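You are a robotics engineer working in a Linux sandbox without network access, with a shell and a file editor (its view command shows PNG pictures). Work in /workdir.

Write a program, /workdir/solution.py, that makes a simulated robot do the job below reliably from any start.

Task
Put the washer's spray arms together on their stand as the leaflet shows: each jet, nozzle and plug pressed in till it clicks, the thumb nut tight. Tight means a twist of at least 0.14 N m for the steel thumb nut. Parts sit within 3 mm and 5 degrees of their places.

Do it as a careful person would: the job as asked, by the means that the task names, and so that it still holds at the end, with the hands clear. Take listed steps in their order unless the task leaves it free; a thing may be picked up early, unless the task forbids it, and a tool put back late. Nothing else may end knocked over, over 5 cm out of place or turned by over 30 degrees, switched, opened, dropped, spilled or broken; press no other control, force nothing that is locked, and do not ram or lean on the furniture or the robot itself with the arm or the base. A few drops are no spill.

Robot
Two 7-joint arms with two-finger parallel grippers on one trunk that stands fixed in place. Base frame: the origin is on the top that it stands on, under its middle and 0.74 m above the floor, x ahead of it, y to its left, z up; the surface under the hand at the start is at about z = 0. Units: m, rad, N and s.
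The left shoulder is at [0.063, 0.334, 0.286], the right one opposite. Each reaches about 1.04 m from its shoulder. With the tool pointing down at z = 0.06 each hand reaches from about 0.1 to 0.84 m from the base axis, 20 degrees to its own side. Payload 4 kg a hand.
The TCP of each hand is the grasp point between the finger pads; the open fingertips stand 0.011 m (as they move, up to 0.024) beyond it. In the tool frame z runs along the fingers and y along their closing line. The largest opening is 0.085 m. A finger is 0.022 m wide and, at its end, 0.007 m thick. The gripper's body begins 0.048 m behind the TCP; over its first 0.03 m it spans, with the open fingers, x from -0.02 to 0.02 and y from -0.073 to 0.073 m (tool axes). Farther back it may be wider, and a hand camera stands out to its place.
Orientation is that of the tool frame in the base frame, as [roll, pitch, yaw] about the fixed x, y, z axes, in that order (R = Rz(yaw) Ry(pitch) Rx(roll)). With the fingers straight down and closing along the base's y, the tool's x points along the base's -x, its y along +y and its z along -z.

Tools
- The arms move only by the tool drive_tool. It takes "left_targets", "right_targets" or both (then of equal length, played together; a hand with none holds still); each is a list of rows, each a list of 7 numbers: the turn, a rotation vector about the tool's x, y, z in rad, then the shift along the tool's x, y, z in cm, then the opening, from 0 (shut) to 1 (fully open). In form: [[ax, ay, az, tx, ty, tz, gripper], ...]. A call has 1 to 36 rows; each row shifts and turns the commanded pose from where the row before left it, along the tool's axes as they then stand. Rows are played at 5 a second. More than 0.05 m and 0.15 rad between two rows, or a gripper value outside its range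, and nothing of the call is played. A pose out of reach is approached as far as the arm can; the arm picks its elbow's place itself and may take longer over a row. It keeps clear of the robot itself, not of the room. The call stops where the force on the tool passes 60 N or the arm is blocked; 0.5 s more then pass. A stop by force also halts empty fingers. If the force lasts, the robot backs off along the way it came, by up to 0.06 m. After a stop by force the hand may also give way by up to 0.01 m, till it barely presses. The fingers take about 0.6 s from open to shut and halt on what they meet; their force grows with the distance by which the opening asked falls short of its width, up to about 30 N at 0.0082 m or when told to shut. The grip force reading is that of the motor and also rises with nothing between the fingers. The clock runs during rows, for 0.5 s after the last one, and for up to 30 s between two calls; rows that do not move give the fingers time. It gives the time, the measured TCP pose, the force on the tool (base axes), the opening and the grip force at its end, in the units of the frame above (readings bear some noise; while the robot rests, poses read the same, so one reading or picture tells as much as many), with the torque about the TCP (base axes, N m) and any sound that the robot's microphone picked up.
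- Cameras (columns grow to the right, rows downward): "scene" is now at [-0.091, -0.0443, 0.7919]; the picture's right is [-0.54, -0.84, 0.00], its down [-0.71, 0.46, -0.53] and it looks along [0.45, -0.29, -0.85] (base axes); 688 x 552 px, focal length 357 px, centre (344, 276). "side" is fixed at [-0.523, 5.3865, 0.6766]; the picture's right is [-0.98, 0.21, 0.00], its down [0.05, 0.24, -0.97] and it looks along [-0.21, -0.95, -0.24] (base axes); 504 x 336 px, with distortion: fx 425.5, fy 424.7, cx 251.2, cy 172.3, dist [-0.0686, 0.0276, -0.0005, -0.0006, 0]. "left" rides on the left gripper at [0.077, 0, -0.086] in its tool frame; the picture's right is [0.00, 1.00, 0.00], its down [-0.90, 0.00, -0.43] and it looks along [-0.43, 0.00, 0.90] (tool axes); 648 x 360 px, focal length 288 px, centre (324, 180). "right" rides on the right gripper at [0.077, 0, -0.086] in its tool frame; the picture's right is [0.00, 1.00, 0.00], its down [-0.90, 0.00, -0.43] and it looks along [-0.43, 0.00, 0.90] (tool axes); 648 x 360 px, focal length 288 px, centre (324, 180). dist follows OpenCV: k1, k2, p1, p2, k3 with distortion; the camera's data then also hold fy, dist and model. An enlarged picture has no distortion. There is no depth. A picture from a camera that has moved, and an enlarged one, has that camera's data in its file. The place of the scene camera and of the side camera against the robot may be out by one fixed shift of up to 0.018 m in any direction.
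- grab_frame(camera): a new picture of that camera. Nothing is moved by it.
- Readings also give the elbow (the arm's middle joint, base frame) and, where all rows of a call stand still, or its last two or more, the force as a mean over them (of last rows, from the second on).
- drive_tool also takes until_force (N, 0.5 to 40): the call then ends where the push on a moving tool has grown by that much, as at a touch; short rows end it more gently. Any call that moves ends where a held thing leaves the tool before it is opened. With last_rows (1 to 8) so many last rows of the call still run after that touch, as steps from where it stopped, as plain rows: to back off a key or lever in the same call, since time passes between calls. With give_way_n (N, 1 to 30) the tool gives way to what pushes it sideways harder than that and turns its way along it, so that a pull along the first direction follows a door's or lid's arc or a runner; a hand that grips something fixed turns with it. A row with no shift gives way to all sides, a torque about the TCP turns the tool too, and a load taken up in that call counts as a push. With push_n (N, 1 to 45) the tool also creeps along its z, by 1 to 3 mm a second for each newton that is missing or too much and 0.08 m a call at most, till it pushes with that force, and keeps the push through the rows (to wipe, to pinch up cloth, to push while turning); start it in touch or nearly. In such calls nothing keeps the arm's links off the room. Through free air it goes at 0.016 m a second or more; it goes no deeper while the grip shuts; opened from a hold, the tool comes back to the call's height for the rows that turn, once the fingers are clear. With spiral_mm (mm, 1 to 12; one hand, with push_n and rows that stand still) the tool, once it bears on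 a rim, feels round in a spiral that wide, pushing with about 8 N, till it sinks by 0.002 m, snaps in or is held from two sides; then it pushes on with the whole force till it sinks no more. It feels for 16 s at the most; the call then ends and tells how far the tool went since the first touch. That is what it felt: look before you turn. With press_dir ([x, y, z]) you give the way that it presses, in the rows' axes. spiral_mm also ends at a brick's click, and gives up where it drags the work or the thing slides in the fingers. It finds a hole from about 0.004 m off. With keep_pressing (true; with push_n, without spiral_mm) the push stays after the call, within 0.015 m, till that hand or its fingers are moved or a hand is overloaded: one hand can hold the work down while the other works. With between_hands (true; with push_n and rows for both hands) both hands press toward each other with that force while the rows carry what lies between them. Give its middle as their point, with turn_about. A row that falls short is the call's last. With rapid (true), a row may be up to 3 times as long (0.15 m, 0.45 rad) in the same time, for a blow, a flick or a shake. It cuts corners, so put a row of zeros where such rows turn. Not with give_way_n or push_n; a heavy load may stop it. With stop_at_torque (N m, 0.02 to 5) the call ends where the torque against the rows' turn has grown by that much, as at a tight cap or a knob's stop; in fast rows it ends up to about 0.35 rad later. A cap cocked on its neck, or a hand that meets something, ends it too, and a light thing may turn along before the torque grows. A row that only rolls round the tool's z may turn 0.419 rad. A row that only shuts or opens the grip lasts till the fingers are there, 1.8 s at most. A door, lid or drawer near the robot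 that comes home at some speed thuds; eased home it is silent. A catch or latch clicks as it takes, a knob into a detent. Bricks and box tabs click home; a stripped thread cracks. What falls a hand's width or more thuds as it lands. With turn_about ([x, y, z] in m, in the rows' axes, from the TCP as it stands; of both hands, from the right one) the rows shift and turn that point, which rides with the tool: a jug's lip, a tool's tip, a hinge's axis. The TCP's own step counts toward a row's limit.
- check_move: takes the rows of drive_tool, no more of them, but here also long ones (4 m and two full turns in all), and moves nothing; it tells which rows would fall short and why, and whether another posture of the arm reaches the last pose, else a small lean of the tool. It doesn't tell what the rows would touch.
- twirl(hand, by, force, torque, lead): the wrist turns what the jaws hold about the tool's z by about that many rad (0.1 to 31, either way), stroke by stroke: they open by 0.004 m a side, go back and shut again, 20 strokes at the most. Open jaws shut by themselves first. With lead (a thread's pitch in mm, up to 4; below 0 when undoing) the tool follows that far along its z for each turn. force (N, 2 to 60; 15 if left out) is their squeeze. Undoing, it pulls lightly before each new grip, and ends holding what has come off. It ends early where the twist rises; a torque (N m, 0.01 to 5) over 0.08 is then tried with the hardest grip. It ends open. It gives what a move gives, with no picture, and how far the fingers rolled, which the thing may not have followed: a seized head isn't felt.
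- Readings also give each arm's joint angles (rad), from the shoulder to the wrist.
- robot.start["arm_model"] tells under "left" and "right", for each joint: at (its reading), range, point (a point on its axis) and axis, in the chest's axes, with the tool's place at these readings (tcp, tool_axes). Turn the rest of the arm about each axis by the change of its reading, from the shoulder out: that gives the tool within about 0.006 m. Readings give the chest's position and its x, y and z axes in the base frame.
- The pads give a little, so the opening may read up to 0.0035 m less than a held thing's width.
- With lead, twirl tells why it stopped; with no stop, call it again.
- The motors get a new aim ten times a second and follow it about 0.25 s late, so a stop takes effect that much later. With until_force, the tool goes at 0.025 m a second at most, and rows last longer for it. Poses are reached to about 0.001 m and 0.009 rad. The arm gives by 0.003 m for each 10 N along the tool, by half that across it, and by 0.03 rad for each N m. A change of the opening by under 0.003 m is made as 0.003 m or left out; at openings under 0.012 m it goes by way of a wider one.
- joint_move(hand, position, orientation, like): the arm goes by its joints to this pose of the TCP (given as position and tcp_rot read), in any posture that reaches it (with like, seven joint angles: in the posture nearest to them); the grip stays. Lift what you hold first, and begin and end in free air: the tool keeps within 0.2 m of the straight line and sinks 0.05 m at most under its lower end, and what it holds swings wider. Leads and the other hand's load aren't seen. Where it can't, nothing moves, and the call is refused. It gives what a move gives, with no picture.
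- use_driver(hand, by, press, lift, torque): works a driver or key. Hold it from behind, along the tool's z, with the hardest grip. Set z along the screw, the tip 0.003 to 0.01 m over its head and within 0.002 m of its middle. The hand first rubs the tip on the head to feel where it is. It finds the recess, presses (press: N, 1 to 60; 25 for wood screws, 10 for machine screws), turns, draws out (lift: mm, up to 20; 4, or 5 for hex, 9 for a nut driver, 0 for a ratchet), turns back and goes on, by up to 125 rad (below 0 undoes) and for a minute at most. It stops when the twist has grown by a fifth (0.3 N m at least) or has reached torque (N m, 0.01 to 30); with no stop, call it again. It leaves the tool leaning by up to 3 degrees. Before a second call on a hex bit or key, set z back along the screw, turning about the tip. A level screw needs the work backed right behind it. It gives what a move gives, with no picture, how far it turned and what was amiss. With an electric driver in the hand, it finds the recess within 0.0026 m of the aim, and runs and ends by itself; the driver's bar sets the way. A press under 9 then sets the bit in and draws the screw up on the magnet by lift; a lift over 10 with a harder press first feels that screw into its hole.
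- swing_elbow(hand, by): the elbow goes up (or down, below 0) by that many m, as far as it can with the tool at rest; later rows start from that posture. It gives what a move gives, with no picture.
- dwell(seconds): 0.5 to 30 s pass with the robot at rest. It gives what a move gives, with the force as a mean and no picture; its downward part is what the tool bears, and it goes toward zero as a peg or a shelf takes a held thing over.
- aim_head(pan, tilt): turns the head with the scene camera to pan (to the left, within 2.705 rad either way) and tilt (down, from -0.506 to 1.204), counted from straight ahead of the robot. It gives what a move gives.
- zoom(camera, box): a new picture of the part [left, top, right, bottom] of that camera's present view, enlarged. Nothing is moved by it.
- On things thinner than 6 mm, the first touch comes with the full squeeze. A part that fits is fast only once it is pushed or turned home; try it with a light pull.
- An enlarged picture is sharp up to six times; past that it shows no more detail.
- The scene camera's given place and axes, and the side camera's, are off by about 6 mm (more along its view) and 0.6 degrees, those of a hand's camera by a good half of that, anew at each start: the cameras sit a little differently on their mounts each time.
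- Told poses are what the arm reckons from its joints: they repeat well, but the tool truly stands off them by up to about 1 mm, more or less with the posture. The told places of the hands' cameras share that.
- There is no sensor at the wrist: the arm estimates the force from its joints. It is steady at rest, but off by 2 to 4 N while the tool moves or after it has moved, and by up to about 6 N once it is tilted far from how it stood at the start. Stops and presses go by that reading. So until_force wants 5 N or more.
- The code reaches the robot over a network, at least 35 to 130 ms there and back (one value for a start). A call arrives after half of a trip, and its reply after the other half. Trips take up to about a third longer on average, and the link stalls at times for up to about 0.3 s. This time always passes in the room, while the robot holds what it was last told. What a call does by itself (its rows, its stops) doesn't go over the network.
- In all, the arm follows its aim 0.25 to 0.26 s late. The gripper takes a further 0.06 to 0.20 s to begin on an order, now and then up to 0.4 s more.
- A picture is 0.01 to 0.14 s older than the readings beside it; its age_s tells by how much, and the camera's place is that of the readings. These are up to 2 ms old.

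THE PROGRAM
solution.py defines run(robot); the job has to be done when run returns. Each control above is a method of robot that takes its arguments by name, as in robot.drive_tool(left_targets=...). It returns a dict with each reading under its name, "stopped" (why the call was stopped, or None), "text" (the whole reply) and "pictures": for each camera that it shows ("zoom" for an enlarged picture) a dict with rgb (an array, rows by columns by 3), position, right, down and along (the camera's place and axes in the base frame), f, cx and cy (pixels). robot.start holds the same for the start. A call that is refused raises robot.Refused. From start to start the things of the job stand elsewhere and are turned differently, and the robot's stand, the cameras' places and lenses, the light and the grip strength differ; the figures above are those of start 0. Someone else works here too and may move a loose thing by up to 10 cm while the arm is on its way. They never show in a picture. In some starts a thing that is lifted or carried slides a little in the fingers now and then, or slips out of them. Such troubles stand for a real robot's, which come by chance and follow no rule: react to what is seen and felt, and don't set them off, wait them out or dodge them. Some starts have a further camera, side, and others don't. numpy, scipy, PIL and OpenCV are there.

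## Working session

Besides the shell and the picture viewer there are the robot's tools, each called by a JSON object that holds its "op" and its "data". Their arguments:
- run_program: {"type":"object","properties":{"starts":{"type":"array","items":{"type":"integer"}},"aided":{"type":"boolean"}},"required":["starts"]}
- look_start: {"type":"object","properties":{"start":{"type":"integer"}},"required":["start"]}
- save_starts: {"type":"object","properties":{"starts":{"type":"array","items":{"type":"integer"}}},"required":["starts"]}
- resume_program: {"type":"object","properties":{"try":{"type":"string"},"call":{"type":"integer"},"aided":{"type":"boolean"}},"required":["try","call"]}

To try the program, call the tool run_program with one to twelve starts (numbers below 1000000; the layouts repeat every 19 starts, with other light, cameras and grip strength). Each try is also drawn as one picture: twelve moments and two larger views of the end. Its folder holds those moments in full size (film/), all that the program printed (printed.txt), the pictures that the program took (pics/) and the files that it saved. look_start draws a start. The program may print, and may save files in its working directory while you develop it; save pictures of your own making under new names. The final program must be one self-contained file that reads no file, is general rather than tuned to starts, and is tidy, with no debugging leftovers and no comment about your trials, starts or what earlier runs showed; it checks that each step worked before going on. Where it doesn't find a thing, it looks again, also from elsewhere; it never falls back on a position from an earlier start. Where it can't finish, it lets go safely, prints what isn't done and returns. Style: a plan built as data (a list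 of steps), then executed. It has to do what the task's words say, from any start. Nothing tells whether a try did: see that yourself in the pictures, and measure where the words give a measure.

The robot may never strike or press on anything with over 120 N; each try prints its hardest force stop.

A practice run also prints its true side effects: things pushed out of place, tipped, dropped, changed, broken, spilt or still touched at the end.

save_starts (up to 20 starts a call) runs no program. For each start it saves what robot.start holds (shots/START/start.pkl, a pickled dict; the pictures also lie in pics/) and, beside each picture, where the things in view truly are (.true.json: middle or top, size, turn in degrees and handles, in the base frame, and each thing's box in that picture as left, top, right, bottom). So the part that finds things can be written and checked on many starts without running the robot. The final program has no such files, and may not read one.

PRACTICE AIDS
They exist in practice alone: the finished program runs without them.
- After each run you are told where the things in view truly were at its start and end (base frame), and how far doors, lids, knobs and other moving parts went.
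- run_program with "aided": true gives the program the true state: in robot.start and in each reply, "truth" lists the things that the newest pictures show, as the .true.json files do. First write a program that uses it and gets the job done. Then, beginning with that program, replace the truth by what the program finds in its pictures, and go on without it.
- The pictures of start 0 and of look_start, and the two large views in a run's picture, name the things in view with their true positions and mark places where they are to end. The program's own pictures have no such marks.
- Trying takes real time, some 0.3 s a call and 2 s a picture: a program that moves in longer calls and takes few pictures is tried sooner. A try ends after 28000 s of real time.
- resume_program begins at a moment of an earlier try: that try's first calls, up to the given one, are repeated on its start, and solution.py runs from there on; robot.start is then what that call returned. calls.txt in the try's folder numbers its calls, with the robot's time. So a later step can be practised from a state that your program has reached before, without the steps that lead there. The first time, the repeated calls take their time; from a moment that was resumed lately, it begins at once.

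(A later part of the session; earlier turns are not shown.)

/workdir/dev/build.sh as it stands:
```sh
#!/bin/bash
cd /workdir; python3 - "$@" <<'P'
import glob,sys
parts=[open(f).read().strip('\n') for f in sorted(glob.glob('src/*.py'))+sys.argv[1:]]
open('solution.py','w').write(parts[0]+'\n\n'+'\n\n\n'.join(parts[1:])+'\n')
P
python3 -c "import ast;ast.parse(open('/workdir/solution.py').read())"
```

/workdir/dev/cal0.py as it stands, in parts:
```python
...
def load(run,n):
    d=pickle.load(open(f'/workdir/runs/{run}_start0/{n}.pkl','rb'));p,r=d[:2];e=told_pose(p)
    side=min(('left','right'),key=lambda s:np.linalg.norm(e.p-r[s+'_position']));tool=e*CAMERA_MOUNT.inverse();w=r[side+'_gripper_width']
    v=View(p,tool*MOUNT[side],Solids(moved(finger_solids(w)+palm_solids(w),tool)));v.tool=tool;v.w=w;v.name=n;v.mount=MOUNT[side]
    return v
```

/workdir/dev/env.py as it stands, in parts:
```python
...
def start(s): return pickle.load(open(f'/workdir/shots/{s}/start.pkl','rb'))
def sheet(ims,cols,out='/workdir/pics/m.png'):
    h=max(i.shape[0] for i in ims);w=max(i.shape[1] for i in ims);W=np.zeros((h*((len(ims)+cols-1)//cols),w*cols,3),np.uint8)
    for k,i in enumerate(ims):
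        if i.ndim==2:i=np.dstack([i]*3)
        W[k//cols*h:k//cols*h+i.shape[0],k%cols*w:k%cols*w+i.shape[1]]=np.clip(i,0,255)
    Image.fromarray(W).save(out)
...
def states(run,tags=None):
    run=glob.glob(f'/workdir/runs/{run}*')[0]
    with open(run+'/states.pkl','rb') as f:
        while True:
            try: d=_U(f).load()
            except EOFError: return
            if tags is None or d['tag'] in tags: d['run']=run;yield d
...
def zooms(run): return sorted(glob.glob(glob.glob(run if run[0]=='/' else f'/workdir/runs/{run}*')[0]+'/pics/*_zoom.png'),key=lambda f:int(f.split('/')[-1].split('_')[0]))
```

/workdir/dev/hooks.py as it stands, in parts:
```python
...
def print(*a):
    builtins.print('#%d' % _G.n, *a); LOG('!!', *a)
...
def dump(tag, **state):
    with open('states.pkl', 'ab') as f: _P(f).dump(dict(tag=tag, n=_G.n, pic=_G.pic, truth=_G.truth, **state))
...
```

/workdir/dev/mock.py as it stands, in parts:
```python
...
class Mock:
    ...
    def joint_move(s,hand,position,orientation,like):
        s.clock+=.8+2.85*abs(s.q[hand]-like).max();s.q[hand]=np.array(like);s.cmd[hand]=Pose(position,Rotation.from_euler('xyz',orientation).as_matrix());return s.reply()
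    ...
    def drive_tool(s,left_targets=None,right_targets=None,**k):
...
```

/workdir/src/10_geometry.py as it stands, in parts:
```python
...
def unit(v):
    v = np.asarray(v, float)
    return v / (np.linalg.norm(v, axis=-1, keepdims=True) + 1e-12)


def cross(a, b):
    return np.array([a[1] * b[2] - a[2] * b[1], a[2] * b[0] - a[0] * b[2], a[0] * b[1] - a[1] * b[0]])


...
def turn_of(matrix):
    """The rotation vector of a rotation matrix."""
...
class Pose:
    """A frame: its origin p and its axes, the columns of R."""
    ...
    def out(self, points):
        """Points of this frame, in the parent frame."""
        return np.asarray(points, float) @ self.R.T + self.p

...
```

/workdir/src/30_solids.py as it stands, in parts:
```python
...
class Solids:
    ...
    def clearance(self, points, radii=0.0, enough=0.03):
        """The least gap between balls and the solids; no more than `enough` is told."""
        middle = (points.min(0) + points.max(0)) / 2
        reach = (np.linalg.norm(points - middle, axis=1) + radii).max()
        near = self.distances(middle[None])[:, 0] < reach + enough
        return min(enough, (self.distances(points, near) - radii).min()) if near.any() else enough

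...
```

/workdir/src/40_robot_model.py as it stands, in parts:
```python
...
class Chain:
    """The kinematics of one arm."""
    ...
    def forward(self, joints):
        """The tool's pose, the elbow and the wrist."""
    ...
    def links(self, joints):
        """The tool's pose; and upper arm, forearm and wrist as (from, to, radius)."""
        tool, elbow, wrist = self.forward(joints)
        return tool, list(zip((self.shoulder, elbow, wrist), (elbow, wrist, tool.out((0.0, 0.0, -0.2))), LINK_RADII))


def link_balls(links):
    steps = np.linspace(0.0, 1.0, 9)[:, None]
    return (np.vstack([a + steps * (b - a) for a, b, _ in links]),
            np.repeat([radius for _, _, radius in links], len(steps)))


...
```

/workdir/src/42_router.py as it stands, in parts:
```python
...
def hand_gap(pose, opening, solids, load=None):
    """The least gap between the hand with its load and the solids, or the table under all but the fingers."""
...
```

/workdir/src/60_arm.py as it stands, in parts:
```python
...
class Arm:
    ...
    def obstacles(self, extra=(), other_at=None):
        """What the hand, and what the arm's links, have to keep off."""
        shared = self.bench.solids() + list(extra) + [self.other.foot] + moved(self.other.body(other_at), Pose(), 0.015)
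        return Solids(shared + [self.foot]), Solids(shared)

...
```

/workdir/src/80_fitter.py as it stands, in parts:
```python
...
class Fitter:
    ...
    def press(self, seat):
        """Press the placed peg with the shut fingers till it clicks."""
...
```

```bash
cd /workdir && python3 - <<'P'
exec(open('dev/env.py').read())
z=zooms('026')
ims=[np.array(Image.open(f)) for f in z[6:10]+z[-2:]]
sheet([cv2.resize(i,None,fx=.8,fy=.8) for i in ims],2)
print([i.shape for i in ims])
P
```

```text
[(360, 648, 3), (360, 648, 3), (360, 648, 3), (360, 648, 3), (360, 648, 3), (360, 648, 3)]
```

View /workdir/pics/m.png

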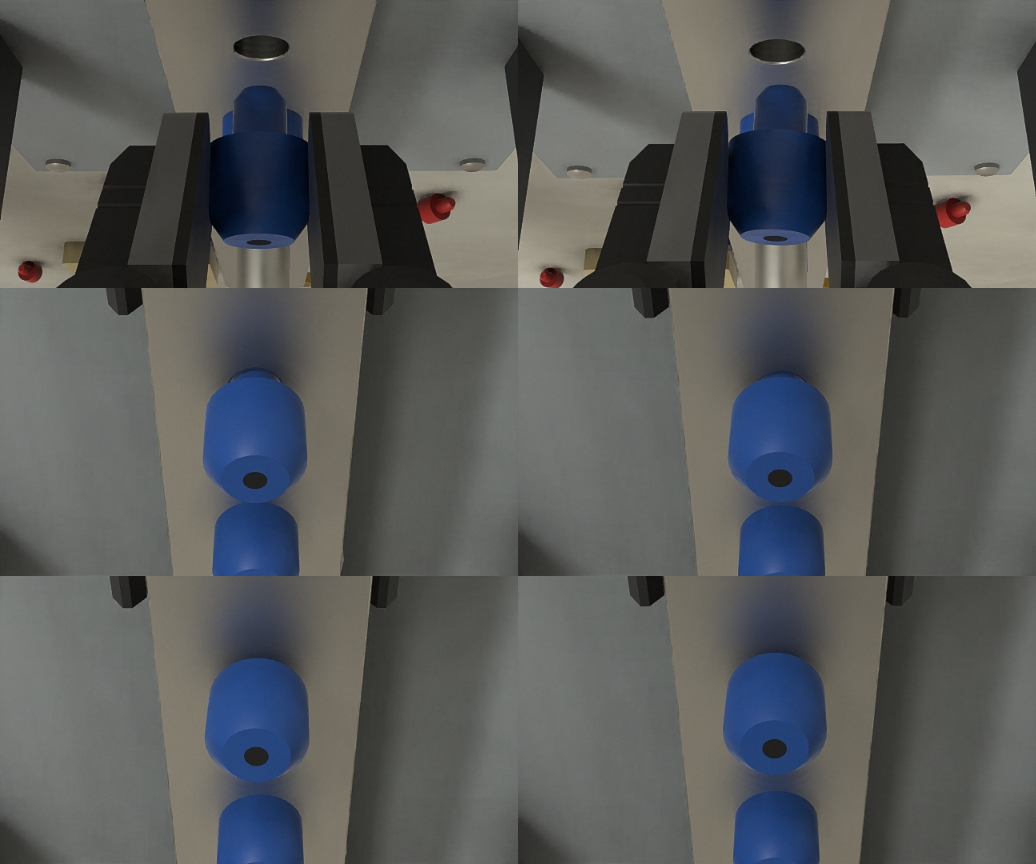

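View /workdir/runs/026_start0/film/06_511s.png

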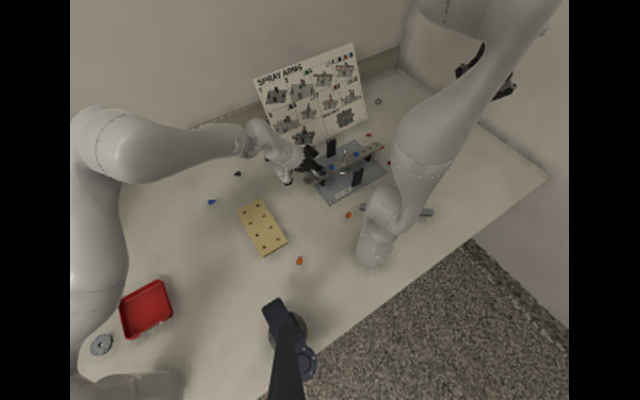

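```bash
cd /workdir && cat > solution.py <<'P'
import numpy as np
from scipy.spatial.transform import Rotation
np.set_printoptions(precision=1,suppress=True)
def run(robot):
    s=robot.start
    R=Rotation.from_euler('xyz',s['left_tcp_rot']).as_matrix(); p0=np.array(s['left_position'])
    print(p0*1000,np.degrees(s['left_tcp_rot']),s['left_gripper_width'],s['left_joint angles'],s['left_force'])
    d=R.T@np.array([0,0,-.15])
    for k in range(1,22):
        r=robot.drive_tool(left_targets=[[0,0,0,*map(float,d),0.]])
        ex=[l for l in r['text'].split('\n') if 'heard' in l or 'stop' in l]
        print(k*1.5,(np.array(r['left_position'])-p0)*1000,np.array(r['left_force']),np.array(r['left_torque'])*100,ex)
        if ex or abs(r['left_force'][2])>45: break
    robot.zoom(camera='left',box=[216,185,432,305])
P
```

```text
(no output)
```

{"op": "resume_program", "data": {"try": "026_start0", "call": 256}}

```text
start 0: the program ran to its end; ended at 533 s after 22 calls; force stops 0; side effects: arm jet is still touched; picture: runs/027_start0/film.png
truly, at the start (base frame, m): bearing ring middle [0.367, 0.009, 0.005], turned -168.0 degrees; wide wash arm middle [0.34, -0.239, 0.012], turned 12.0 degrees; spacer sleeve middle [0.504, -0.488, 0.011], turned 62.0 degrees; narrow rinse arm middle [0.13, -0.498, 0.008], turned 141.0 degrees; brass bush middle [0.397, -0.88, 0.004], turned -20.0 degrees; steel thumb nut middle [0.605, -0.815, 0.008], turned 159.0 degrees; red rinse nozzle middle [0.3, -0.622, 0.007], turned -102.0 degrees; red rinse nozzle middle [0.419, -0.417, 0.013], turned 101.0 degrees; red rinse nozzle middle [0.364, -0.627, 0.007], turned -66.0 degrees; red rinse nozzle middle [0.202, -0.824, 0.007], turned 100.0 degrees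; blue wash jet middle [0.469, -0.112, 0.009], turned -151.0 degrees; blue wash jet middle [0.355, -0.381, 0.015], turned -18.0 degrees; blue wash jet middle [0.511, 0.023, 0.009], turned -102.0 degrees; blue wash jet middle [0.517, -0.112, 0.009], turned -55.0 degrees; orange wash jet middle [0.158, -0.127, 0.009], turned -36.0 degrees; orange wash jet middle [0.202, -0.346, 0.009], turned 114.0 degrees
truly, at the end (base frame, m): wide wash arm middle [0.374, -0.451, 0.046], turned -90.0 degrees; spacer sleeve middle [0.504, -0.488, 0.011], turned 62.0 degrees; narrow rinse arm middle [0.13, -0.498, 0.008], turned 141.0 degrees; steel thumb nut middle [0.605, -0.815, 0.008], turned 159.0 degrees; red rinse nozzle middle [0.3, -0.622, 0.007], turned -102.0 degrees; red rinse nozzle middle [0.382, -0.644, 0.007], turned 151.0 degrees; red rinse nozzle middle [0.463, -0.644, 0.007], turned 150.0 degrees; blue wash jet middle [0.375, -0.363, 0.059], turned 89.0 degrees; blue wash jet middle [0.374, -0.396, 0.054], turned -49.0 degrees; blue wash jet middle [0.511, 0.023, 0.009], turned -102.0 degrees; blue wash jet middle [0.374, -0.506, 0.054], turned -62.0 degrees; orange wash jet middle [0.158, -0.127, 0.009], turned -36.0 degrees; orange wash jet middle [0.202, -0.346, 0.009], turned 114.0 degrees; black end plug middle [0.575, -0.102, 0.009], turned 74.0 degrees; black end plug middle [0.583, -0.233, 0.009], turned -23.0 degrees; leaflet middle [0.641, -0.496, 0.133], turned -90.0 degrees
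[ 374.7 -361.7  104.3] [-180.    20.1   90. ] 0.0 [1.08, 1.056, 0.014, 0.833, -0.216, 0.953, -2.546] [-1.1, -1.8, -0.1]
1.5 [ 0.  -0.3 -2.1] [-2.  -1.3  0.4] [ 15. -26.   2.] []
3.0 [ 0.2 -0.1 -3.9] [-1.8 -1.7  1. ] [ 22. -33.  -7.] []
4.5 [ 0.3 -0.2 -4.3] [-1.5 -2.2  2.3] [ 24. -27.  -5.] []
6.0 [ 0.3 -0.3 -4.3] [-1.9 -1.4  4.1] [ 27. -27.  -4.] []
7.5 [ 0.5 -0.5 -4.4] [-2.1 -0.6  6.3] [ 30. -25.  -5.] []
9.0 [ 0.7 -0.6 -4.6] [-2.4  0.1  7.5] [ 31. -24.  -4.] []
10.5 [ 0.7 -0.6 -4.6] [-2.   0.1  9.3] [ 33. -24.  -4.] []
12.0 [ 0.8 -0.7 -4.7] [-2.2  0.5 10.4] [ 34. -24.  -5.] []
13.5 [ 0.9 -0.9 -4.7] [-2.4  1.1 11.5] [ 34. -22.  -5.] []
15.0 [ 1.1 -1.1 -4.8] [-2.7  2.1 13.5] [ 38. -22.  -6.] []
16.5 [ 1.1 -1.4 -5.1] [-3.   2.7 14.8] [ 39. -20.  -6.] []
18.0 [ 1.2 -1.5 -5.2] [-2.5  2.5 16.5] [ 40. -21.  -5.] []
19.5 [ 1.4 -1.6 -5.3] [-2.9  1.7 17.1] [ 36. -20.  -5.] []
21.0 [ 1.5 -1.8 -5.4] [-2.9  3.4 18.8] [ 43. -19.  -5.] []
22.5 [ 1.6 -1.9 -5.5] [-3.6  3.5 20.6] [ 42. -16.  -6.] []
24.0 [ 1.8 -2.2 -5.2] [-3.   3.  21.1] [ 41. -17.  -5.] []
25.5 [ 1.8 -2.3 -5.3] [-3.5  4.3 23.4] [ 45. -16.  -6.] []
27.0 [ 1.9 -2.4 -5.4] [-3.7  4.8 24.5] [ 47. -15.  -6.] []
28.5 [ 1.9 -2.6 -5.5] [-4.   5.4 25.7] [ 49. -15.  -6.] []
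30.0 [ 2.  -2.6 -5.7] [-4.5  6.6 28. ] [ 52. -13.  -7.] []
31.5 [ 2.1 -2.8 -5.8] [-4.8  7.1 29.1] [ 54. -12.  -7.] []
```

```bash
cd /workdir && grep -h "lowered\|seated pic\|STEP\|snap\|feel short" runs/02[12]*/log.txt | cut -c1-170 | tail -22; cat > solution.py <<'P'
import numpy as np, pickle
from scipy.spatial.transform import Rotation
np.set_printoptions(precision=1,suppress=True)
def run(robot):
    s=robot.start; log=[]
    rot=lambda r:Rotation.from_euler('xyz',r['left_tcp_rot']).as_matrix()
    R=rot(s); T=np.array([-.010,0,.024])
    tip=lambda r:np.array(r['left_position'])+rot(r)@T
    p0=tip(s); cmd=np.zeros(3); f0=np.array([-1.8,-1.6,0.5]); side=np.zeros(2)
    for k in range(1,22):
        step=np.array([*side,-.0015]); cmd+=step
        r=robot.drive_tool(left_targets=[[0,0,0,*map(float,R.T@step*100),0.]])
        ex=[l for l in r['text'].split('\n') if 'heard' in l or 'stop' in l]
        F=np.array(r['left_force'])-f0
        log.append((cmd.copy(),{a:b for a,b in r.items() if a.startswith('left')}))
        print(cmd*1000,(tip(r)-p0)*1000,F,ex)
        side=np.clip(F[:2]*.0003,-.001,.001)*(k>2)+np.array([-.41,.91])*.0004*(k>2)
        if ex or F[2]>30: break
    pickle.dump(log,open('press.pkl','wb'))
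    robot.zoom(camera='left',box=[216,185,432,305])
P
```

```text
#117 282s  feel short 0.2 F [-1.4  0.3 -0.7] w 48.4
#127 297s  feel short 0.8 F [-1.2 -3.7  1.2] w 35.2
#130 299s   seated pic 2 sup 0.80 seen 0.85 sd [0.1 0.1 0.2] height -0.0 tilt 0.2 true [-1.2  0.7  0. ] tilt 0 yaw 178.0
#130 299s STEP wash arm [ 0.  0. 34.] real 46 cpu 5
#138 316s  feel short 0.6 F [-1.7  0.9  0.9] w 48.0
#148 330s  feel short 0.9 F [-1.1 -0.2 -2.4] w 36.1
#151 332s   seated pic 5 sup 0.70 seen 0.58 sd [0.2 0.2 0.3] height 1.1 tilt 0.4 true [-1.2  0.7  0. ] tilt 0 yaw -90.0
#151 332s STEP blue jet [ 0. 55. 52.] real 98 cpu 12
#160 347s  feel short 0.9 F [-1.3  1.2  0.3] w 28.8
#169 364s  feel short 2.0 F [ 0.  -0.3  5.6] w 16.7
#175 371s   seated pic 8 sup 0.87 seen 0.85 sd [0.1 0.  0.2] height 10.7 tilt 4.2 true [-0.2 -0.3  9.5] tilt 4 yaw -49.0
#177 375s >> drive_tool {} ['heard: snap']
#179 376s   seated pic 9 sup 0.88 seen 1.00 sd [0.1 0.  0.2] height 2.5 tilt 1.3 true [-0.2 -0.3 -0.5] tilt 1 yaw -49.0
#182 377s   seated pic 10 sup 0.87 seen 1.00 sd [0.1 0.  0.2] height 2.2 tilt 1.2 true [-0.2 -0.3 -0.5] tilt 1 yaw -49.0
#186 381s   seated pic 11 sup 0.78 seen 0.56 sd [0.2 0.1 0.3] height 1.6 tilt 0.3 true [-0.2 -0.3 -0.5] tilt 0 yaw -49.0
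#186 381s STEP blue jet [ -0. -55.  52.] real 171 cpu 16
#195 398s  feel short 0.8 F [-0.3  0.7  2.1] w 28.8
#206 416s  feel short 1.5 F [-2.1  0.7  4.7] w 16.7
#213 423s   seated pic 14 sup 0.86 seen 0.86 sd [0.1 0.1 0.2] height 11.1 tilt 0.5 true [-1.2 -0.3  9.5] tilt 1 yaw -62.0
#215 427s >> drive_tool {} ['heard: snap']
#217 428s   seated pic 15 sup 0.88 seen 1.00 sd [0.1 0.1 0.2] height 1.4 tilt 0.9 true [-1.2 -0.3 -0.5] tilt 0 yaw -62.0
#217 428s STEP blue jet [ 0. 90. 52.] real 241 cpu 20
```

{"op": "resume_program", "data": {"try": "026_start0", "call": 256}}

```text
start 0: the program ran to its end; ended at 531 s after 19 calls; force stops 0; side effects: arm jet is still touched; picture: runs/028_start0/film.png
truly, at the start (base frame, m): bearing ring middle [0.367, 0.009, 0.005], turned -168.0 degrees; wide wash arm middle [0.34, -0.239, 0.012], turned 12.0 degrees; spacer sleeve middle [0.504, -0.488, 0.011], turned 62.0 degrees; narrow rinse arm middle [0.13, -0.498, 0.008], turned 141.0 degrees; brass bush middle [0.397, -0.88, 0.004], turned -20.0 degrees; steel thumb nut middle [0.605, -0.815, 0.008], turned 159.0 degrees; red rinse nozzle middle [0.3, -0.622, 0.007], turned -102.0 degrees; red rinse nozzle middle [0.419, -0.417, 0.013], turned 101.0 degrees; red rinse nozzle middle [0.364, -0.627, 0.007], turned -66.0 degrees; red rinse nozzle middle [0.202, -0.824, 0.007], turned 100.0 degrees; blue wash jet middle [0.469, -0.112, 0.009], turned -151.0 degrees; blue wash jet middle [0.355, -0.381, 0.015], turned -18.0 degrees; blue wash jet middle [0.511, 0.023, 0.009], turned -102.0 degrees; blue wash jet middle [0.517, -0.112, 0.009], turned -55.0 degrees; orange wash jet middle [0.158, -0.127, 0.009], turned -36.0 degrees; orange wash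 jet middle [0.202, -0.346, 0.009], turned 114.0 degrees
truly, at the end (base frame, m): wide wash arm middle [0.374, -0.451, 0.046], turned -90.0 degrees; spacer sleeve middle [0.504, -0.488, 0.011], turned 62.0 degrees; narrow rinse arm middle [0.13, -0.498, 0.008], turned 141.0 degrees; steel thumb nut middle [0.605, -0.815, 0.008], turned 159.0 degrees; red rinse nozzle middle [0.3, -0.622, 0.007], turned -102.0 degrees; red rinse nozzle middle [0.382, -0.644, 0.007], turned 151.0 degrees; red rinse nozzle middle [0.463, -0.644, 0.007], turned 150.0 degrees; blue wash jet middle [0.374, -0.36, 0.054], turned 90.0 degrees; blue wash jet middle [0.374, -0.396, 0.054], turned -49.0 degrees; blue wash jet middle [0.511, 0.023, 0.009], turned -102.0 degrees; blue wash jet middle [0.374, -0.506, 0.055], turned -62.0 degrees; orange wash jet middle [0.158, -0.127, 0.009], turned -36.0 degrees; orange wash jet middle [0.202, -0.346, 0.009], turned 114.0 degrees; black end plug middle [0.575, -0.102, 0.009], turned 74.0 degrees; black end plug middle [0.583, -0.233, 0.009], turned -23.0 degrees; leaflet middle [0.641, -0.496, 0.133], turned -90.0 degrees
[ 0.   0.  -1.5] [ 0.  -0.3 -2. ] [0.2 0.1 0.2] []
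[ 0.  0. -3.] [ 0.2 -0.1 -3.9] [-0.1 -0.1  0.4] []
[ 0.   0.  -4.5] [ 0.2 -0.2 -4.3] [-0.1 -0.2  1.7] []
[-0.2  0.3 -6. ] [ 0.3 -0.2 -4.3] [-0.4  0.5  3.6] []
[-0.5  0.8 -7.5] [-0.1  0.4 -4.7] [-0.4  0.   4.8] []
[-0.8  1.2 -9. ] [-0.1 -0.1 -4.7] [-0.4  0.5  5.6] []
[ -1.    1.7 -10.5] [-0.4  0.8 -4.9] [0.1 0.9 5.8] []
[ -1.2   2.3 -12. ] [-0.   0.6 -5.3] [0.  1.6 7.4] []
[ -1.3   3.2 -13.5] [-0.1  1.5 -5.7] [0.9 1.5 8.2] []
[ -1.2   4.  -15. ] [ 0.1  1.6 -6. ] [0.8 1.7 9.4] []
[ -1.2   4.9 -16.5] [ 0.1  2.9 -6.6] [ 0.3  2.4 12.2] []
[ -1.2   5.9 -18. ] [ 0.5  2.9 -6.8] [ 0.6  1.7 13.6] []
[ -1.2   6.8 -19.5] [ 0.4  3.1 -6.8] [ 0.5  0.3 14. ] []
[ -1.2   7.3 -21. ] [ 0.4  3.2 -6.9] [ 0.2  1.3 16.2] []
[ -1.3   8.  -22.5] [ 0.3  3.7 -7.1] [ 0.9 -0.5 16.7] []
[ -1.2   8.2 -24. ] [ 0.3  3.9 -7.2] [ 0.7  0.  18. ] []
[ -1.2   8.6 -25.5] [ 0.4  3.9 -7.3] [ 0.2  1.2 20.3] []
[ -1.3   9.3 -27. ] [  0.2   3.6 -10.1] [ 0.8 -1.  15.1] ['heard: snap']
```

```bash
cd /workdir && python3 - <<'P'
exec(open('dev/env.py').read())
log=pickle.load(open('runs/028_start0/press.pkl','rb'))
s=start(0); chest=Pose(s["chest position"], np.transpose(s["chest axes"])); ch=Chain(s['arm_model']['left'],chest)
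q0=np.array(log[1][1]['left_joint angles']); P0=ch.forward(q0)[0]
def jac(q,T=np.zeros(3)):
    P=ch.forward(q)[0];J=[]
    for j in range(7):
        d=np.zeros(7);d[j]=1e-5;Q=ch.forward(q+d)[0];J.append(np.r_[(Q.out(T)-P.out(T)),turn_of(Q.R@P.R.T)]/1e-5)
    return np.array(J).T
T=np.array([-.01,0,.024]);J=jac(q0,T);print(J)
f0=np.array(log[1][1]['left_force'])
R0=Rotation.from_euler('xyz',log[1][1]['left_tcp_rot']).as_matrix();p0=np.array(log[1][1]['left_position'])+R0@T
for c,r in log:
    q=np.array(r['left_joint angles']);dc=c-log[1][0];qc=q0+np.linalg.pinv(J)@np.r_[dc,0,0,0]
    F=np.array(r['left_force'])-f0;R=Rotation.from_euler('xyz',r['left_tcp_rot']).as_matrix()
    print((q-qc)*1000,(J[:3].T@F).round(1),((np.array(r['left_position'])+R@T-p0-dc)*1000).round(1),(turn_of(R@R0.T)*1000).round(0),F.round(1))
P
```

```text
[[-0.709 -0.096  0.507 -0.191  0.218 -0.188 -0.01 ]
 [-0.315  0.18   0.233  0.362  0.141  0.256 -0.   ]
 [ 0.    -0.774 -0.06  -0.407 -0.057 -0.103  0.   ]
 [ 0.     0.882  0.411  0.878  0.456  0.827  0.   ]
 [-0.     0.472 -0.769  0.478 -0.831  0.528 -0.344]
 [-1.     0.     0.49   0.012 -0.318 -0.193 -0.939]]
[-0.086  0.537 -0.265 -0.388  1.789 -0.103 -0.316] [-0.3  0.2  0.2  0.1  0.1  0.  -0. ] [-0.2 -0.2  0.4] [-2.  1. -0.] [ 0.3  0.2 -0.2]
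[0. 0. 0. 0. 0. 0. 0.] [0. 0. 0. 0. 0. 0. 0.] [0. 0. 0.] [0. 0. 0.] [0. 0. 0.]
[ 0.086 -1.537  0.265  0.388  0.211  1.103 -0.684] [ 0.  -1.  -0.1 -0.6 -0.1 -0.2  0. ] [ 0.  -0.1  1.1] [-2. -0.  0.] [ 0.  -0.1  1.3]
[ 0.169 -1.985  0.67  -3.657  0.459  5.54  -1.61 ] [ 0.  -2.3 -0.2 -1.  -0.2 -0.1  0. ] [ 0.3 -0.4  2.6] [-2. -0.  0.] [-0.3  0.6  3.2]
[ 0.31  -4.745  1.178  0.758  0.735  0.812  1.254] [ 0.2 -3.4 -0.4 -1.7 -0.3 -0.4  0. ] [ 0.2 -0.4  3.8] [-4. -1. -2.] [-0.3  0.1  4.4]
[ 0.321 -4.904  1.605 -3.934  0.987  5.615 -1.669] [ 0.  -3.9 -0.3 -1.8 -0.3 -0.3  0. ] [ 0.4 -1.2  5.2] [-5. -3. -1.] [-0.3  0.6  5.2]
[ 0.462 -8.663  2.112 -0.519  1.264  3.887 -0.805] [-0.5 -4.   0.  -1.9 -0.1 -0.3 -0. ] [ 0.4 -0.8  6.5] [-5. -3. -1.] [0.2 1.  5.4]
[ 0.916 -6.32   0.702 -6.336 -0.429  7.237 -0.26 ] [-0.6 -5.1  0.  -2.3 -0.1 -0.3 -0. ] [ 0.9 -1.7  7.6] [-7. -3. -1.] [0.1 1.7 7. ]
[ 1.511 -8.375  1.402 -4.499 -0.089  6.304 -0.985] [-1.2 -5.8  0.4 -2.8  0.  -0.6 -0. ] [ 1.  -1.6  8.8] [-9. -5. -0.] [1.  1.6 7.8]
[ 1.453 -7.899  2.118 -9.615  0.265  8.743 -0.933] [-1.2 -6.7  0.3 -3.2 -0.1 -0.6 -0. ] [ 1.1 -2.4 10. ] [-9. -5. -0.] [0.9 1.8 9. ]
[  2.406 -11.221   2.863  -5.185   0.627   8.429  -0.936] [-1.1 -8.7  0.1 -4.  -0.2 -0.6 -0. ] [ 1.  -1.9 10.9] [-9. -5. -0.] [ 0.4  2.5 11.8]
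[  1.335 -11.767   1.702  -8.487  -0.987  10.068  -1.092] [ -1.1 -10.   -0.   -4.9  -0.3  -1.   -0. ] [ 1.5 -3.  12.1] [-11.  -7.  -2.] [ 0.7  1.8 13.2]
[  0.205 -12.002   1.44  -10.25   -0.629  10.872  -0.036] [ -0.6 -10.5  -0.4  -5.5  -0.6  -1.4  -0. ] [ 1.4 -3.7 13.6] [-14.  -6.  -2.] [ 0.6  0.4 13.6]
[  0.668 -12.311   1.948 -12.609  -1.344  13.423  -1.353] [ -0.7 -12.   -0.5  -6.   -0.6  -1.3  -0. ] [ 1.4 -4.  15. ] [-14.  -6.  -2.] [ 0.3  1.4 15.8]
[  1.267 -17.692   0.606  -8.044  -1.014   7.089   0.991] [ -0.6 -12.8  -0.6  -7.   -0.8  -2.   -0. ] [ 1.5 -4.3 16.3] [-17.  -7.  -1.] [ 1.  -0.4 16.3]
[  1.686 -18.812   0.999  -9.588  -0.76   10.652  -0.102] [ -0.6 -13.7  -0.6  -7.3  -0.8  -1.9  -0. ] [ 1.4 -4.3 17.7] [-19.  -7.  -1.] [ 0.8  0.1 17.6]
[  2.153 -19.447   1.465 -13.218  -2.485  12.802  -1.35 ] [ -0.6 -15.2  -0.7  -7.7  -0.9  -1.8  -0. ] [ 1.4 -4.7 19.1] [-19.  -7.  -1.] [ 0.3  1.3 19.9]
[  2.727 -14.908   2.107 -17.474  -2.161  15.375  -1.963] [ -0.4 -11.6  -0.6  -6.5  -0.8  -1.9  -0. ] [ 1.3 -5.7 17.8] [-19.  -7.  -1.] [ 0.9 -0.9 14.7]
```

```bash
cd /workdir && grep -l REFUSED runs/*/log.txt | xargs grep -c REFUSED; cat > dev/refused.py <<'P'
exec(open('dev/env.py').read())
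import ast
run=sys.argv[1]
f=next(states(run,['step']))['fitter']; arms={a.side:a for a in f.arms}
for l in open(glob.glob(f'runs/{run}*')[0]+'/log.txt'):
    if 'REFUSED' not in l: continue
    k=eval(l[l.index('{'):l.index('}')+1]); q0=np.array(eval(l[l.index('}')+1:])[0]); q1=np.array(k['like']); a=arms[k['hand']]
    Q=np.linspace(q0,q1,21); T=[a.chain.forward(q)[0] for q in Q]; P=np.array([t.p for t in T])
    d=unit(P[-1]-P[0]); stray=np.linalg.norm(np.cross(P-P[0],d),axis=1).max()
    fh,fl=a.obstacles((),a.other.home)
    gaps=[hand_gap(t,.017,fh) for t in T]; lk=[fl.clearance(*link_balls(a.chain.links(q)[1])) for q in Q]
    print(l[:5],P[0]*1000,P[-1]*1000,'stray %.0f sink %.0f gap %.0f@%d link %.0f'%(stray*1000,1000*(min(P[0,2],P[-1,2])-P[:,2].min()),1000*min(gaps),np.argmin(gaps),1000*min(lk)),q0.round(2),q1.round(2))
P
python3 dev/refused.py 026; sed -n 232,244p runs/026_start0/calls.txt
```

```text
runs/023_start0/log.txt:5
runs/026_start0/log.txt:11
#236  [ 485.719 -102.402  135.937] [ 382.826 -346.176   92.22 ] stray 14 sink 0 gap 13@18 link 21 [ 0.45  1.3  -0.02  0.51 -0.72  1.86  2.15] [ 0.88  1.11  0.    0.91 -0.76  1.   -1.54]
#236  [ 485.719 -102.402  135.937] [ 378.866 -344.519   92.224] stray 18 sink 0 gap 13@18 link 21 [ 0.45  1.3  -0.02  0.51 -0.72  1.86  2.15] [ 0.92  1.    0.    1.18 -0.86  0.71 -1.63]
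#237  [ 485.651 -102.854  170.568] [ 378.866 -344.519   92.224] stray 19 sink 0 gap 14@20 link 22 [ 0.45  1.26 -0.03  0.48 -0.72  1.91  2.09] [ 0.92  1.    0.    1.18 -0.86  0.71 -1.63]
#237  [ 485.651 -102.854  170.568] [ 386.203 -348.768   92.205] stray 13 sink 0 gap 14@20 link 22 [ 0.45  1.26 -0.03  0.48 -0.72  1.91  2.09] [ 0.86  1.3   0.    0.48 -0.69  1.36 -1.5 ]
#237  [ 485.651 -102.854  170.568] [ 386.191 -348.753  127.198] stray 14 sink 0 gap 30@0 link 22 [ 0.45  1.26 -0.03  0.48 -0.72  1.91  2.09] [ 0.86  1.27  0.    0.44 -0.68  1.41 -1.55]
#237  [ 485.651 -102.854  170.568] [ 421.424 -313.597  154.821] stray 10 sink 2 gap 30@0 link 22 [ 0.45  1.26 -0.03  0.48 -0.72  1.91  2.09] [ 0.79  1.24  0.    0.42 -0.67  1.5  -1.52]
#237  [ 485.651 -102.854  170.568] [ 352.549 -279.051  192.207] stray 14 sink 0 gap 30@0 link 22 [ 0.45  1.26 -0.03  0.48 -0.72  1.91  2.09] [ 0.83  0.94  0.    0.95 -0.7   1.29 -1.4 ]
#237  [ 485.651 -102.854  170.568] [ 374.585 -343.913   92.217] stray 27 sink 0 gap 14@20 link 22 [ 0.45  1.26 -0.03  0.48 -0.72  1.91  2.09] [ 0.99  0.93  0.    1.35 -0.93  0.44 -1.79]
#237  [ 485.651 -102.854  170.568] [ 374.581 -294.171  154.835] stray 31 sink 1 gap 30@0 link 22 [ 0.45  1.26 -0.03  0.48 -0.72  1.91  2.09] [ 0.94  0.75  0.    1.49 -0.89  0.49 -1.8 ]
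#237  [ 485.651 -102.854  170.568] [ 374.538 -343.895  127.198] stray 25 sink 2 gap 30@0 link 22 [ 0.45  1.26 -0.03  0.48 -0.72  1.91  2.09] [ 0.99  0.87  0.    1.34 -0.82  0.49 -1.91]
#242  [ 315.769 -341.207  118.785] [ 359.815 -351.606  231.969] stray 6 sink 0 gap 30@0 link 13 [ 1.16  0.87 -0.    1.21 -0.15  0.66  0.1 ] [1.34 0.81 0.   1.09 0.64 0.86 1.99]
232 456.8 s check_move
233 459.2 s drive_tool
234 460.4 s drive_tool
235 461.5 s drive_tool
236 463.1 s joint_move
237 465.5 s joint_move
238 485.1 s joint_move
239 486.7 s joint_move
240 486.8 s check_move
241 487.0 s zoom
242 496.7 s joint_move
243 506.5 s joint_move
244 506.7 s check_move
```

```bash
cd /workdir && cat dev/jm.py | head -20; cat > dev/jm2.py <<'P'
import pickle
def run(robot):
    s=pickle.load(open('/workdir/shots/0/start.pkl','rb'))
    chest=Pose(s["chest position"], np.transpose(s["chest axes"])); ch=Chain(s['arm_model']['left'],chest)
    q0=np.array(robot.start['left_joint angles']); print(q0, robot.start['right_joint angles'], ch.limits[:,1])
    def go(q,tag):
        p=ch.forward(np.array(q))[0]; t=robot.start['clock']
        try: r=robot.joint_move(hand='left',position=p.p.tolist(),like=list(map(float,q)),orientation=Rotation.from_matrix(p.R).as_euler('xyz').tolist())
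        except robot.Refused as e: print(tag,'REFUSED'); return False
        print(tag,'ok',r['clock'],np.round(r['left_joint angles'],2)); return True
    q1=np.array([0.83,0.94,0,0.95,-0.7,1.29,-1.4])
    if go([*q1[:6],q0[6]],'no roll'): go(q0,'back')
    for j7 in (1.2,0.3,-.5,-1.4):
        if go([*q0[:6],j7],'roll %.1f'%j7): go(q0,'back')
    if go((q0+q1)/2,'half'): go(q1,'second half')
P
dev/build.sh dev/jm2.py
```

```text
def run(robot):
    S=robot.start;chest = Pose(S["chest position"], np.transpose(S["chest axes"]));np.set_printoptions(precision=2,suppress=True,linewidth=200)
    c=Chain(S['arm_model']['left'],chest);st=dict(t=0,q=np.array(S['left_joint angles']))
    def go(g,q=None,side='left',c=c):
        q=c.posture(g) if q is None else q;q0=st['q']
        path=np.array([c.forward(x)[0].p for x in np.linspace(q0,q,21)]);line=np.linspace(path[0],path[-1],21)
        txt='%s stray %.2f sink %.3f'%(q,np.linalg.norm(path-line,axis=1).max(),min(path[0,2],path[-1,2])-path[:,2].min())
        try: r=robot.joint_move(hand=side,position=g.p.tolist(),orientation=Rotation.from_matrix(g.R).as_euler('xyz').tolist(),like=q.tolist())
        except robot.Refused as e: print('refused',txt,e);return False
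        print('ok dt %.1f exp %.1f'%(r['clock']-st['t'],.8+2.85*abs(q-q0).max()),txt,'err',np.array(r[side+'_joint angles'])-q);st['t']=r['clock'];st['q']=np.array(r[side+'_joint angles']);return True
    base=np.array([0,.5,0,1.1,0,1.6,2.4])
    def q_with(**k):
        q=base.copy()
        for n,v in k.items(): q[int(n[1])-1]=v
        return q
    for q in [base]+[q_with(j6=v) for v in(1.9,1.95,1.99,2.02)]+[q_with(j7=v) for v in(2.9,2.97,3.0,3.03)]+[q_with(j2=1.,j4=v) for v in(.4,.3,.2)]+[q_with(j2=.3,j4=v,j6=.35) for v in(2.3,2.4,2.46,2.5)]:
        go(c.forward(q)[0],q)
```

{"op": "resume_program", "data": {"try": "026_start0", "call": 237}}

```text
start 0: the program ran to its end; ended at 501 s after 10 calls; force stops 0; side effects: arm jet is still touched; picture: runs/029_start0/film.png
truly, at the start (base frame, m): bearing ring middle [0.367, 0.009, 0.005], turned -168.0 degrees; wide wash arm middle [0.34, -0.239, 0.012], turned 12.0 degrees; spacer sleeve middle [0.504, -0.488, 0.011], turned 62.0 degrees; narrow rinse arm middle [0.13, -0.498, 0.008], turned 141.0 degrees; brass bush middle [0.397, -0.88, 0.004], turned -20.0 degrees; steel thumb nut middle [0.605, -0.815, 0.008], turned 159.0 degrees; red rinse nozzle middle [0.3, -0.622, 0.007], turned -102.0 degrees; red rinse nozzle middle [0.419, -0.417, 0.013], turned 101.0 degrees; red rinse nozzle middle [0.364, -0.627, 0.007], turned -66.0 degrees; red rinse nozzle middle [0.202, -0.824, 0.007], turned 100.0 degrees; blue wash jet middle [0.469, -0.112, 0.009], turned -151.0 degrees; blue wash jet middle [0.355, -0.381, 0.015], turned -18.0 degrees; blue wash jet middle [0.511, 0.023, 0.009], turned -102.0 degrees; blue wash jet middle [0.517, -0.112, 0.009], turned -55.0 degrees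; orange wash jet middle [0.158, -0.127, 0.009], turned -36.0 degrees; orange wash jet middle [0.202, -0.346, 0.009], turned 114.0 degrees
truly, at the end (base frame, m): wide wash arm middle [0.374, -0.45, 0.046], turned -90.0 degrees; spacer sleeve middle [0.504, -0.488, 0.011], turned 62.0 degrees; narrow rinse arm middle [0.13, -0.498, 0.008], turned 141.0 degrees; steel thumb nut middle [0.605, -0.815, 0.008], turned 159.0 degrees; red rinse nozzle middle [0.3, -0.622, 0.007], turned -102.0 degrees; red rinse nozzle middle [0.382, -0.644, 0.007], turned 151.0 degrees; red rinse nozzle middle [0.463, -0.644, 0.007], turned 150.0 degrees; blue wash jet middle [0.344, -0.29, 0.172], turned 34.0 degrees; blue wash jet middle [0.375, -0.395, 0.054], turned -49.0 degrees; blue wash jet middle [0.511, 0.023, 0.009], turned -102.0 degrees; blue wash jet middle [0.374, -0.505, 0.054], turned -62.0 degrees; orange wash jet middle [0.158, -0.127, 0.009], turned -36.0 degrees; orange wash jet middle [0.202, -0.346, 0.009], turned 114.0 degrees; black end plug middle [0.575, -0.102, 0.009], turned 74.0 degrees; black end plug middle [0.583, -0.233, 0.009], turned -23.0 degrees; jet board middle [0.329, -0.08, 0.007], turned -90.0 degrees
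[ 0.45   1.26  -0.031  0.476 -0.724  1.908  2.096] [-1.325, -0.054, -0.017, 1.646, -0.002, 1.555, 0.01] [3.05433 2.19911 3.05433 2.53073 3.05433 2.04204 3.05433]
no roll ok 467.1 [ 0.81  0.94 -0.04  0.96 -0.67  1.27  2.09]
back ok 469.7 [ 0.44  1.27 -0.11  0.46 -0.66  1.91  2.08]
roll 1.2 ok 473.1 [ 0.45  1.26 -0.02  0.47 -0.74  1.92  1.21]
back ok 476.5 [ 0.44  1.26 -0.09  0.48 -0.68  1.9   2.08]
roll 0.3 ok 482.6 [ 0.45  1.25 -0.01  0.49 -0.74  1.9   0.31]
back ok 488.6 [ 0.44  1.27 -0.09  0.47 -0.68  1.9   2.08]
roll -0.5 REFUSED
roll -1.4 REFUSED
half ok 494.7 [ 0.65  1.1   0.02  0.72 -0.74  1.6   0.36]
second half ok 500.6 [ 0.82  0.94 -0.02  0.94 -0.68  1.29 -1.4 ]
```

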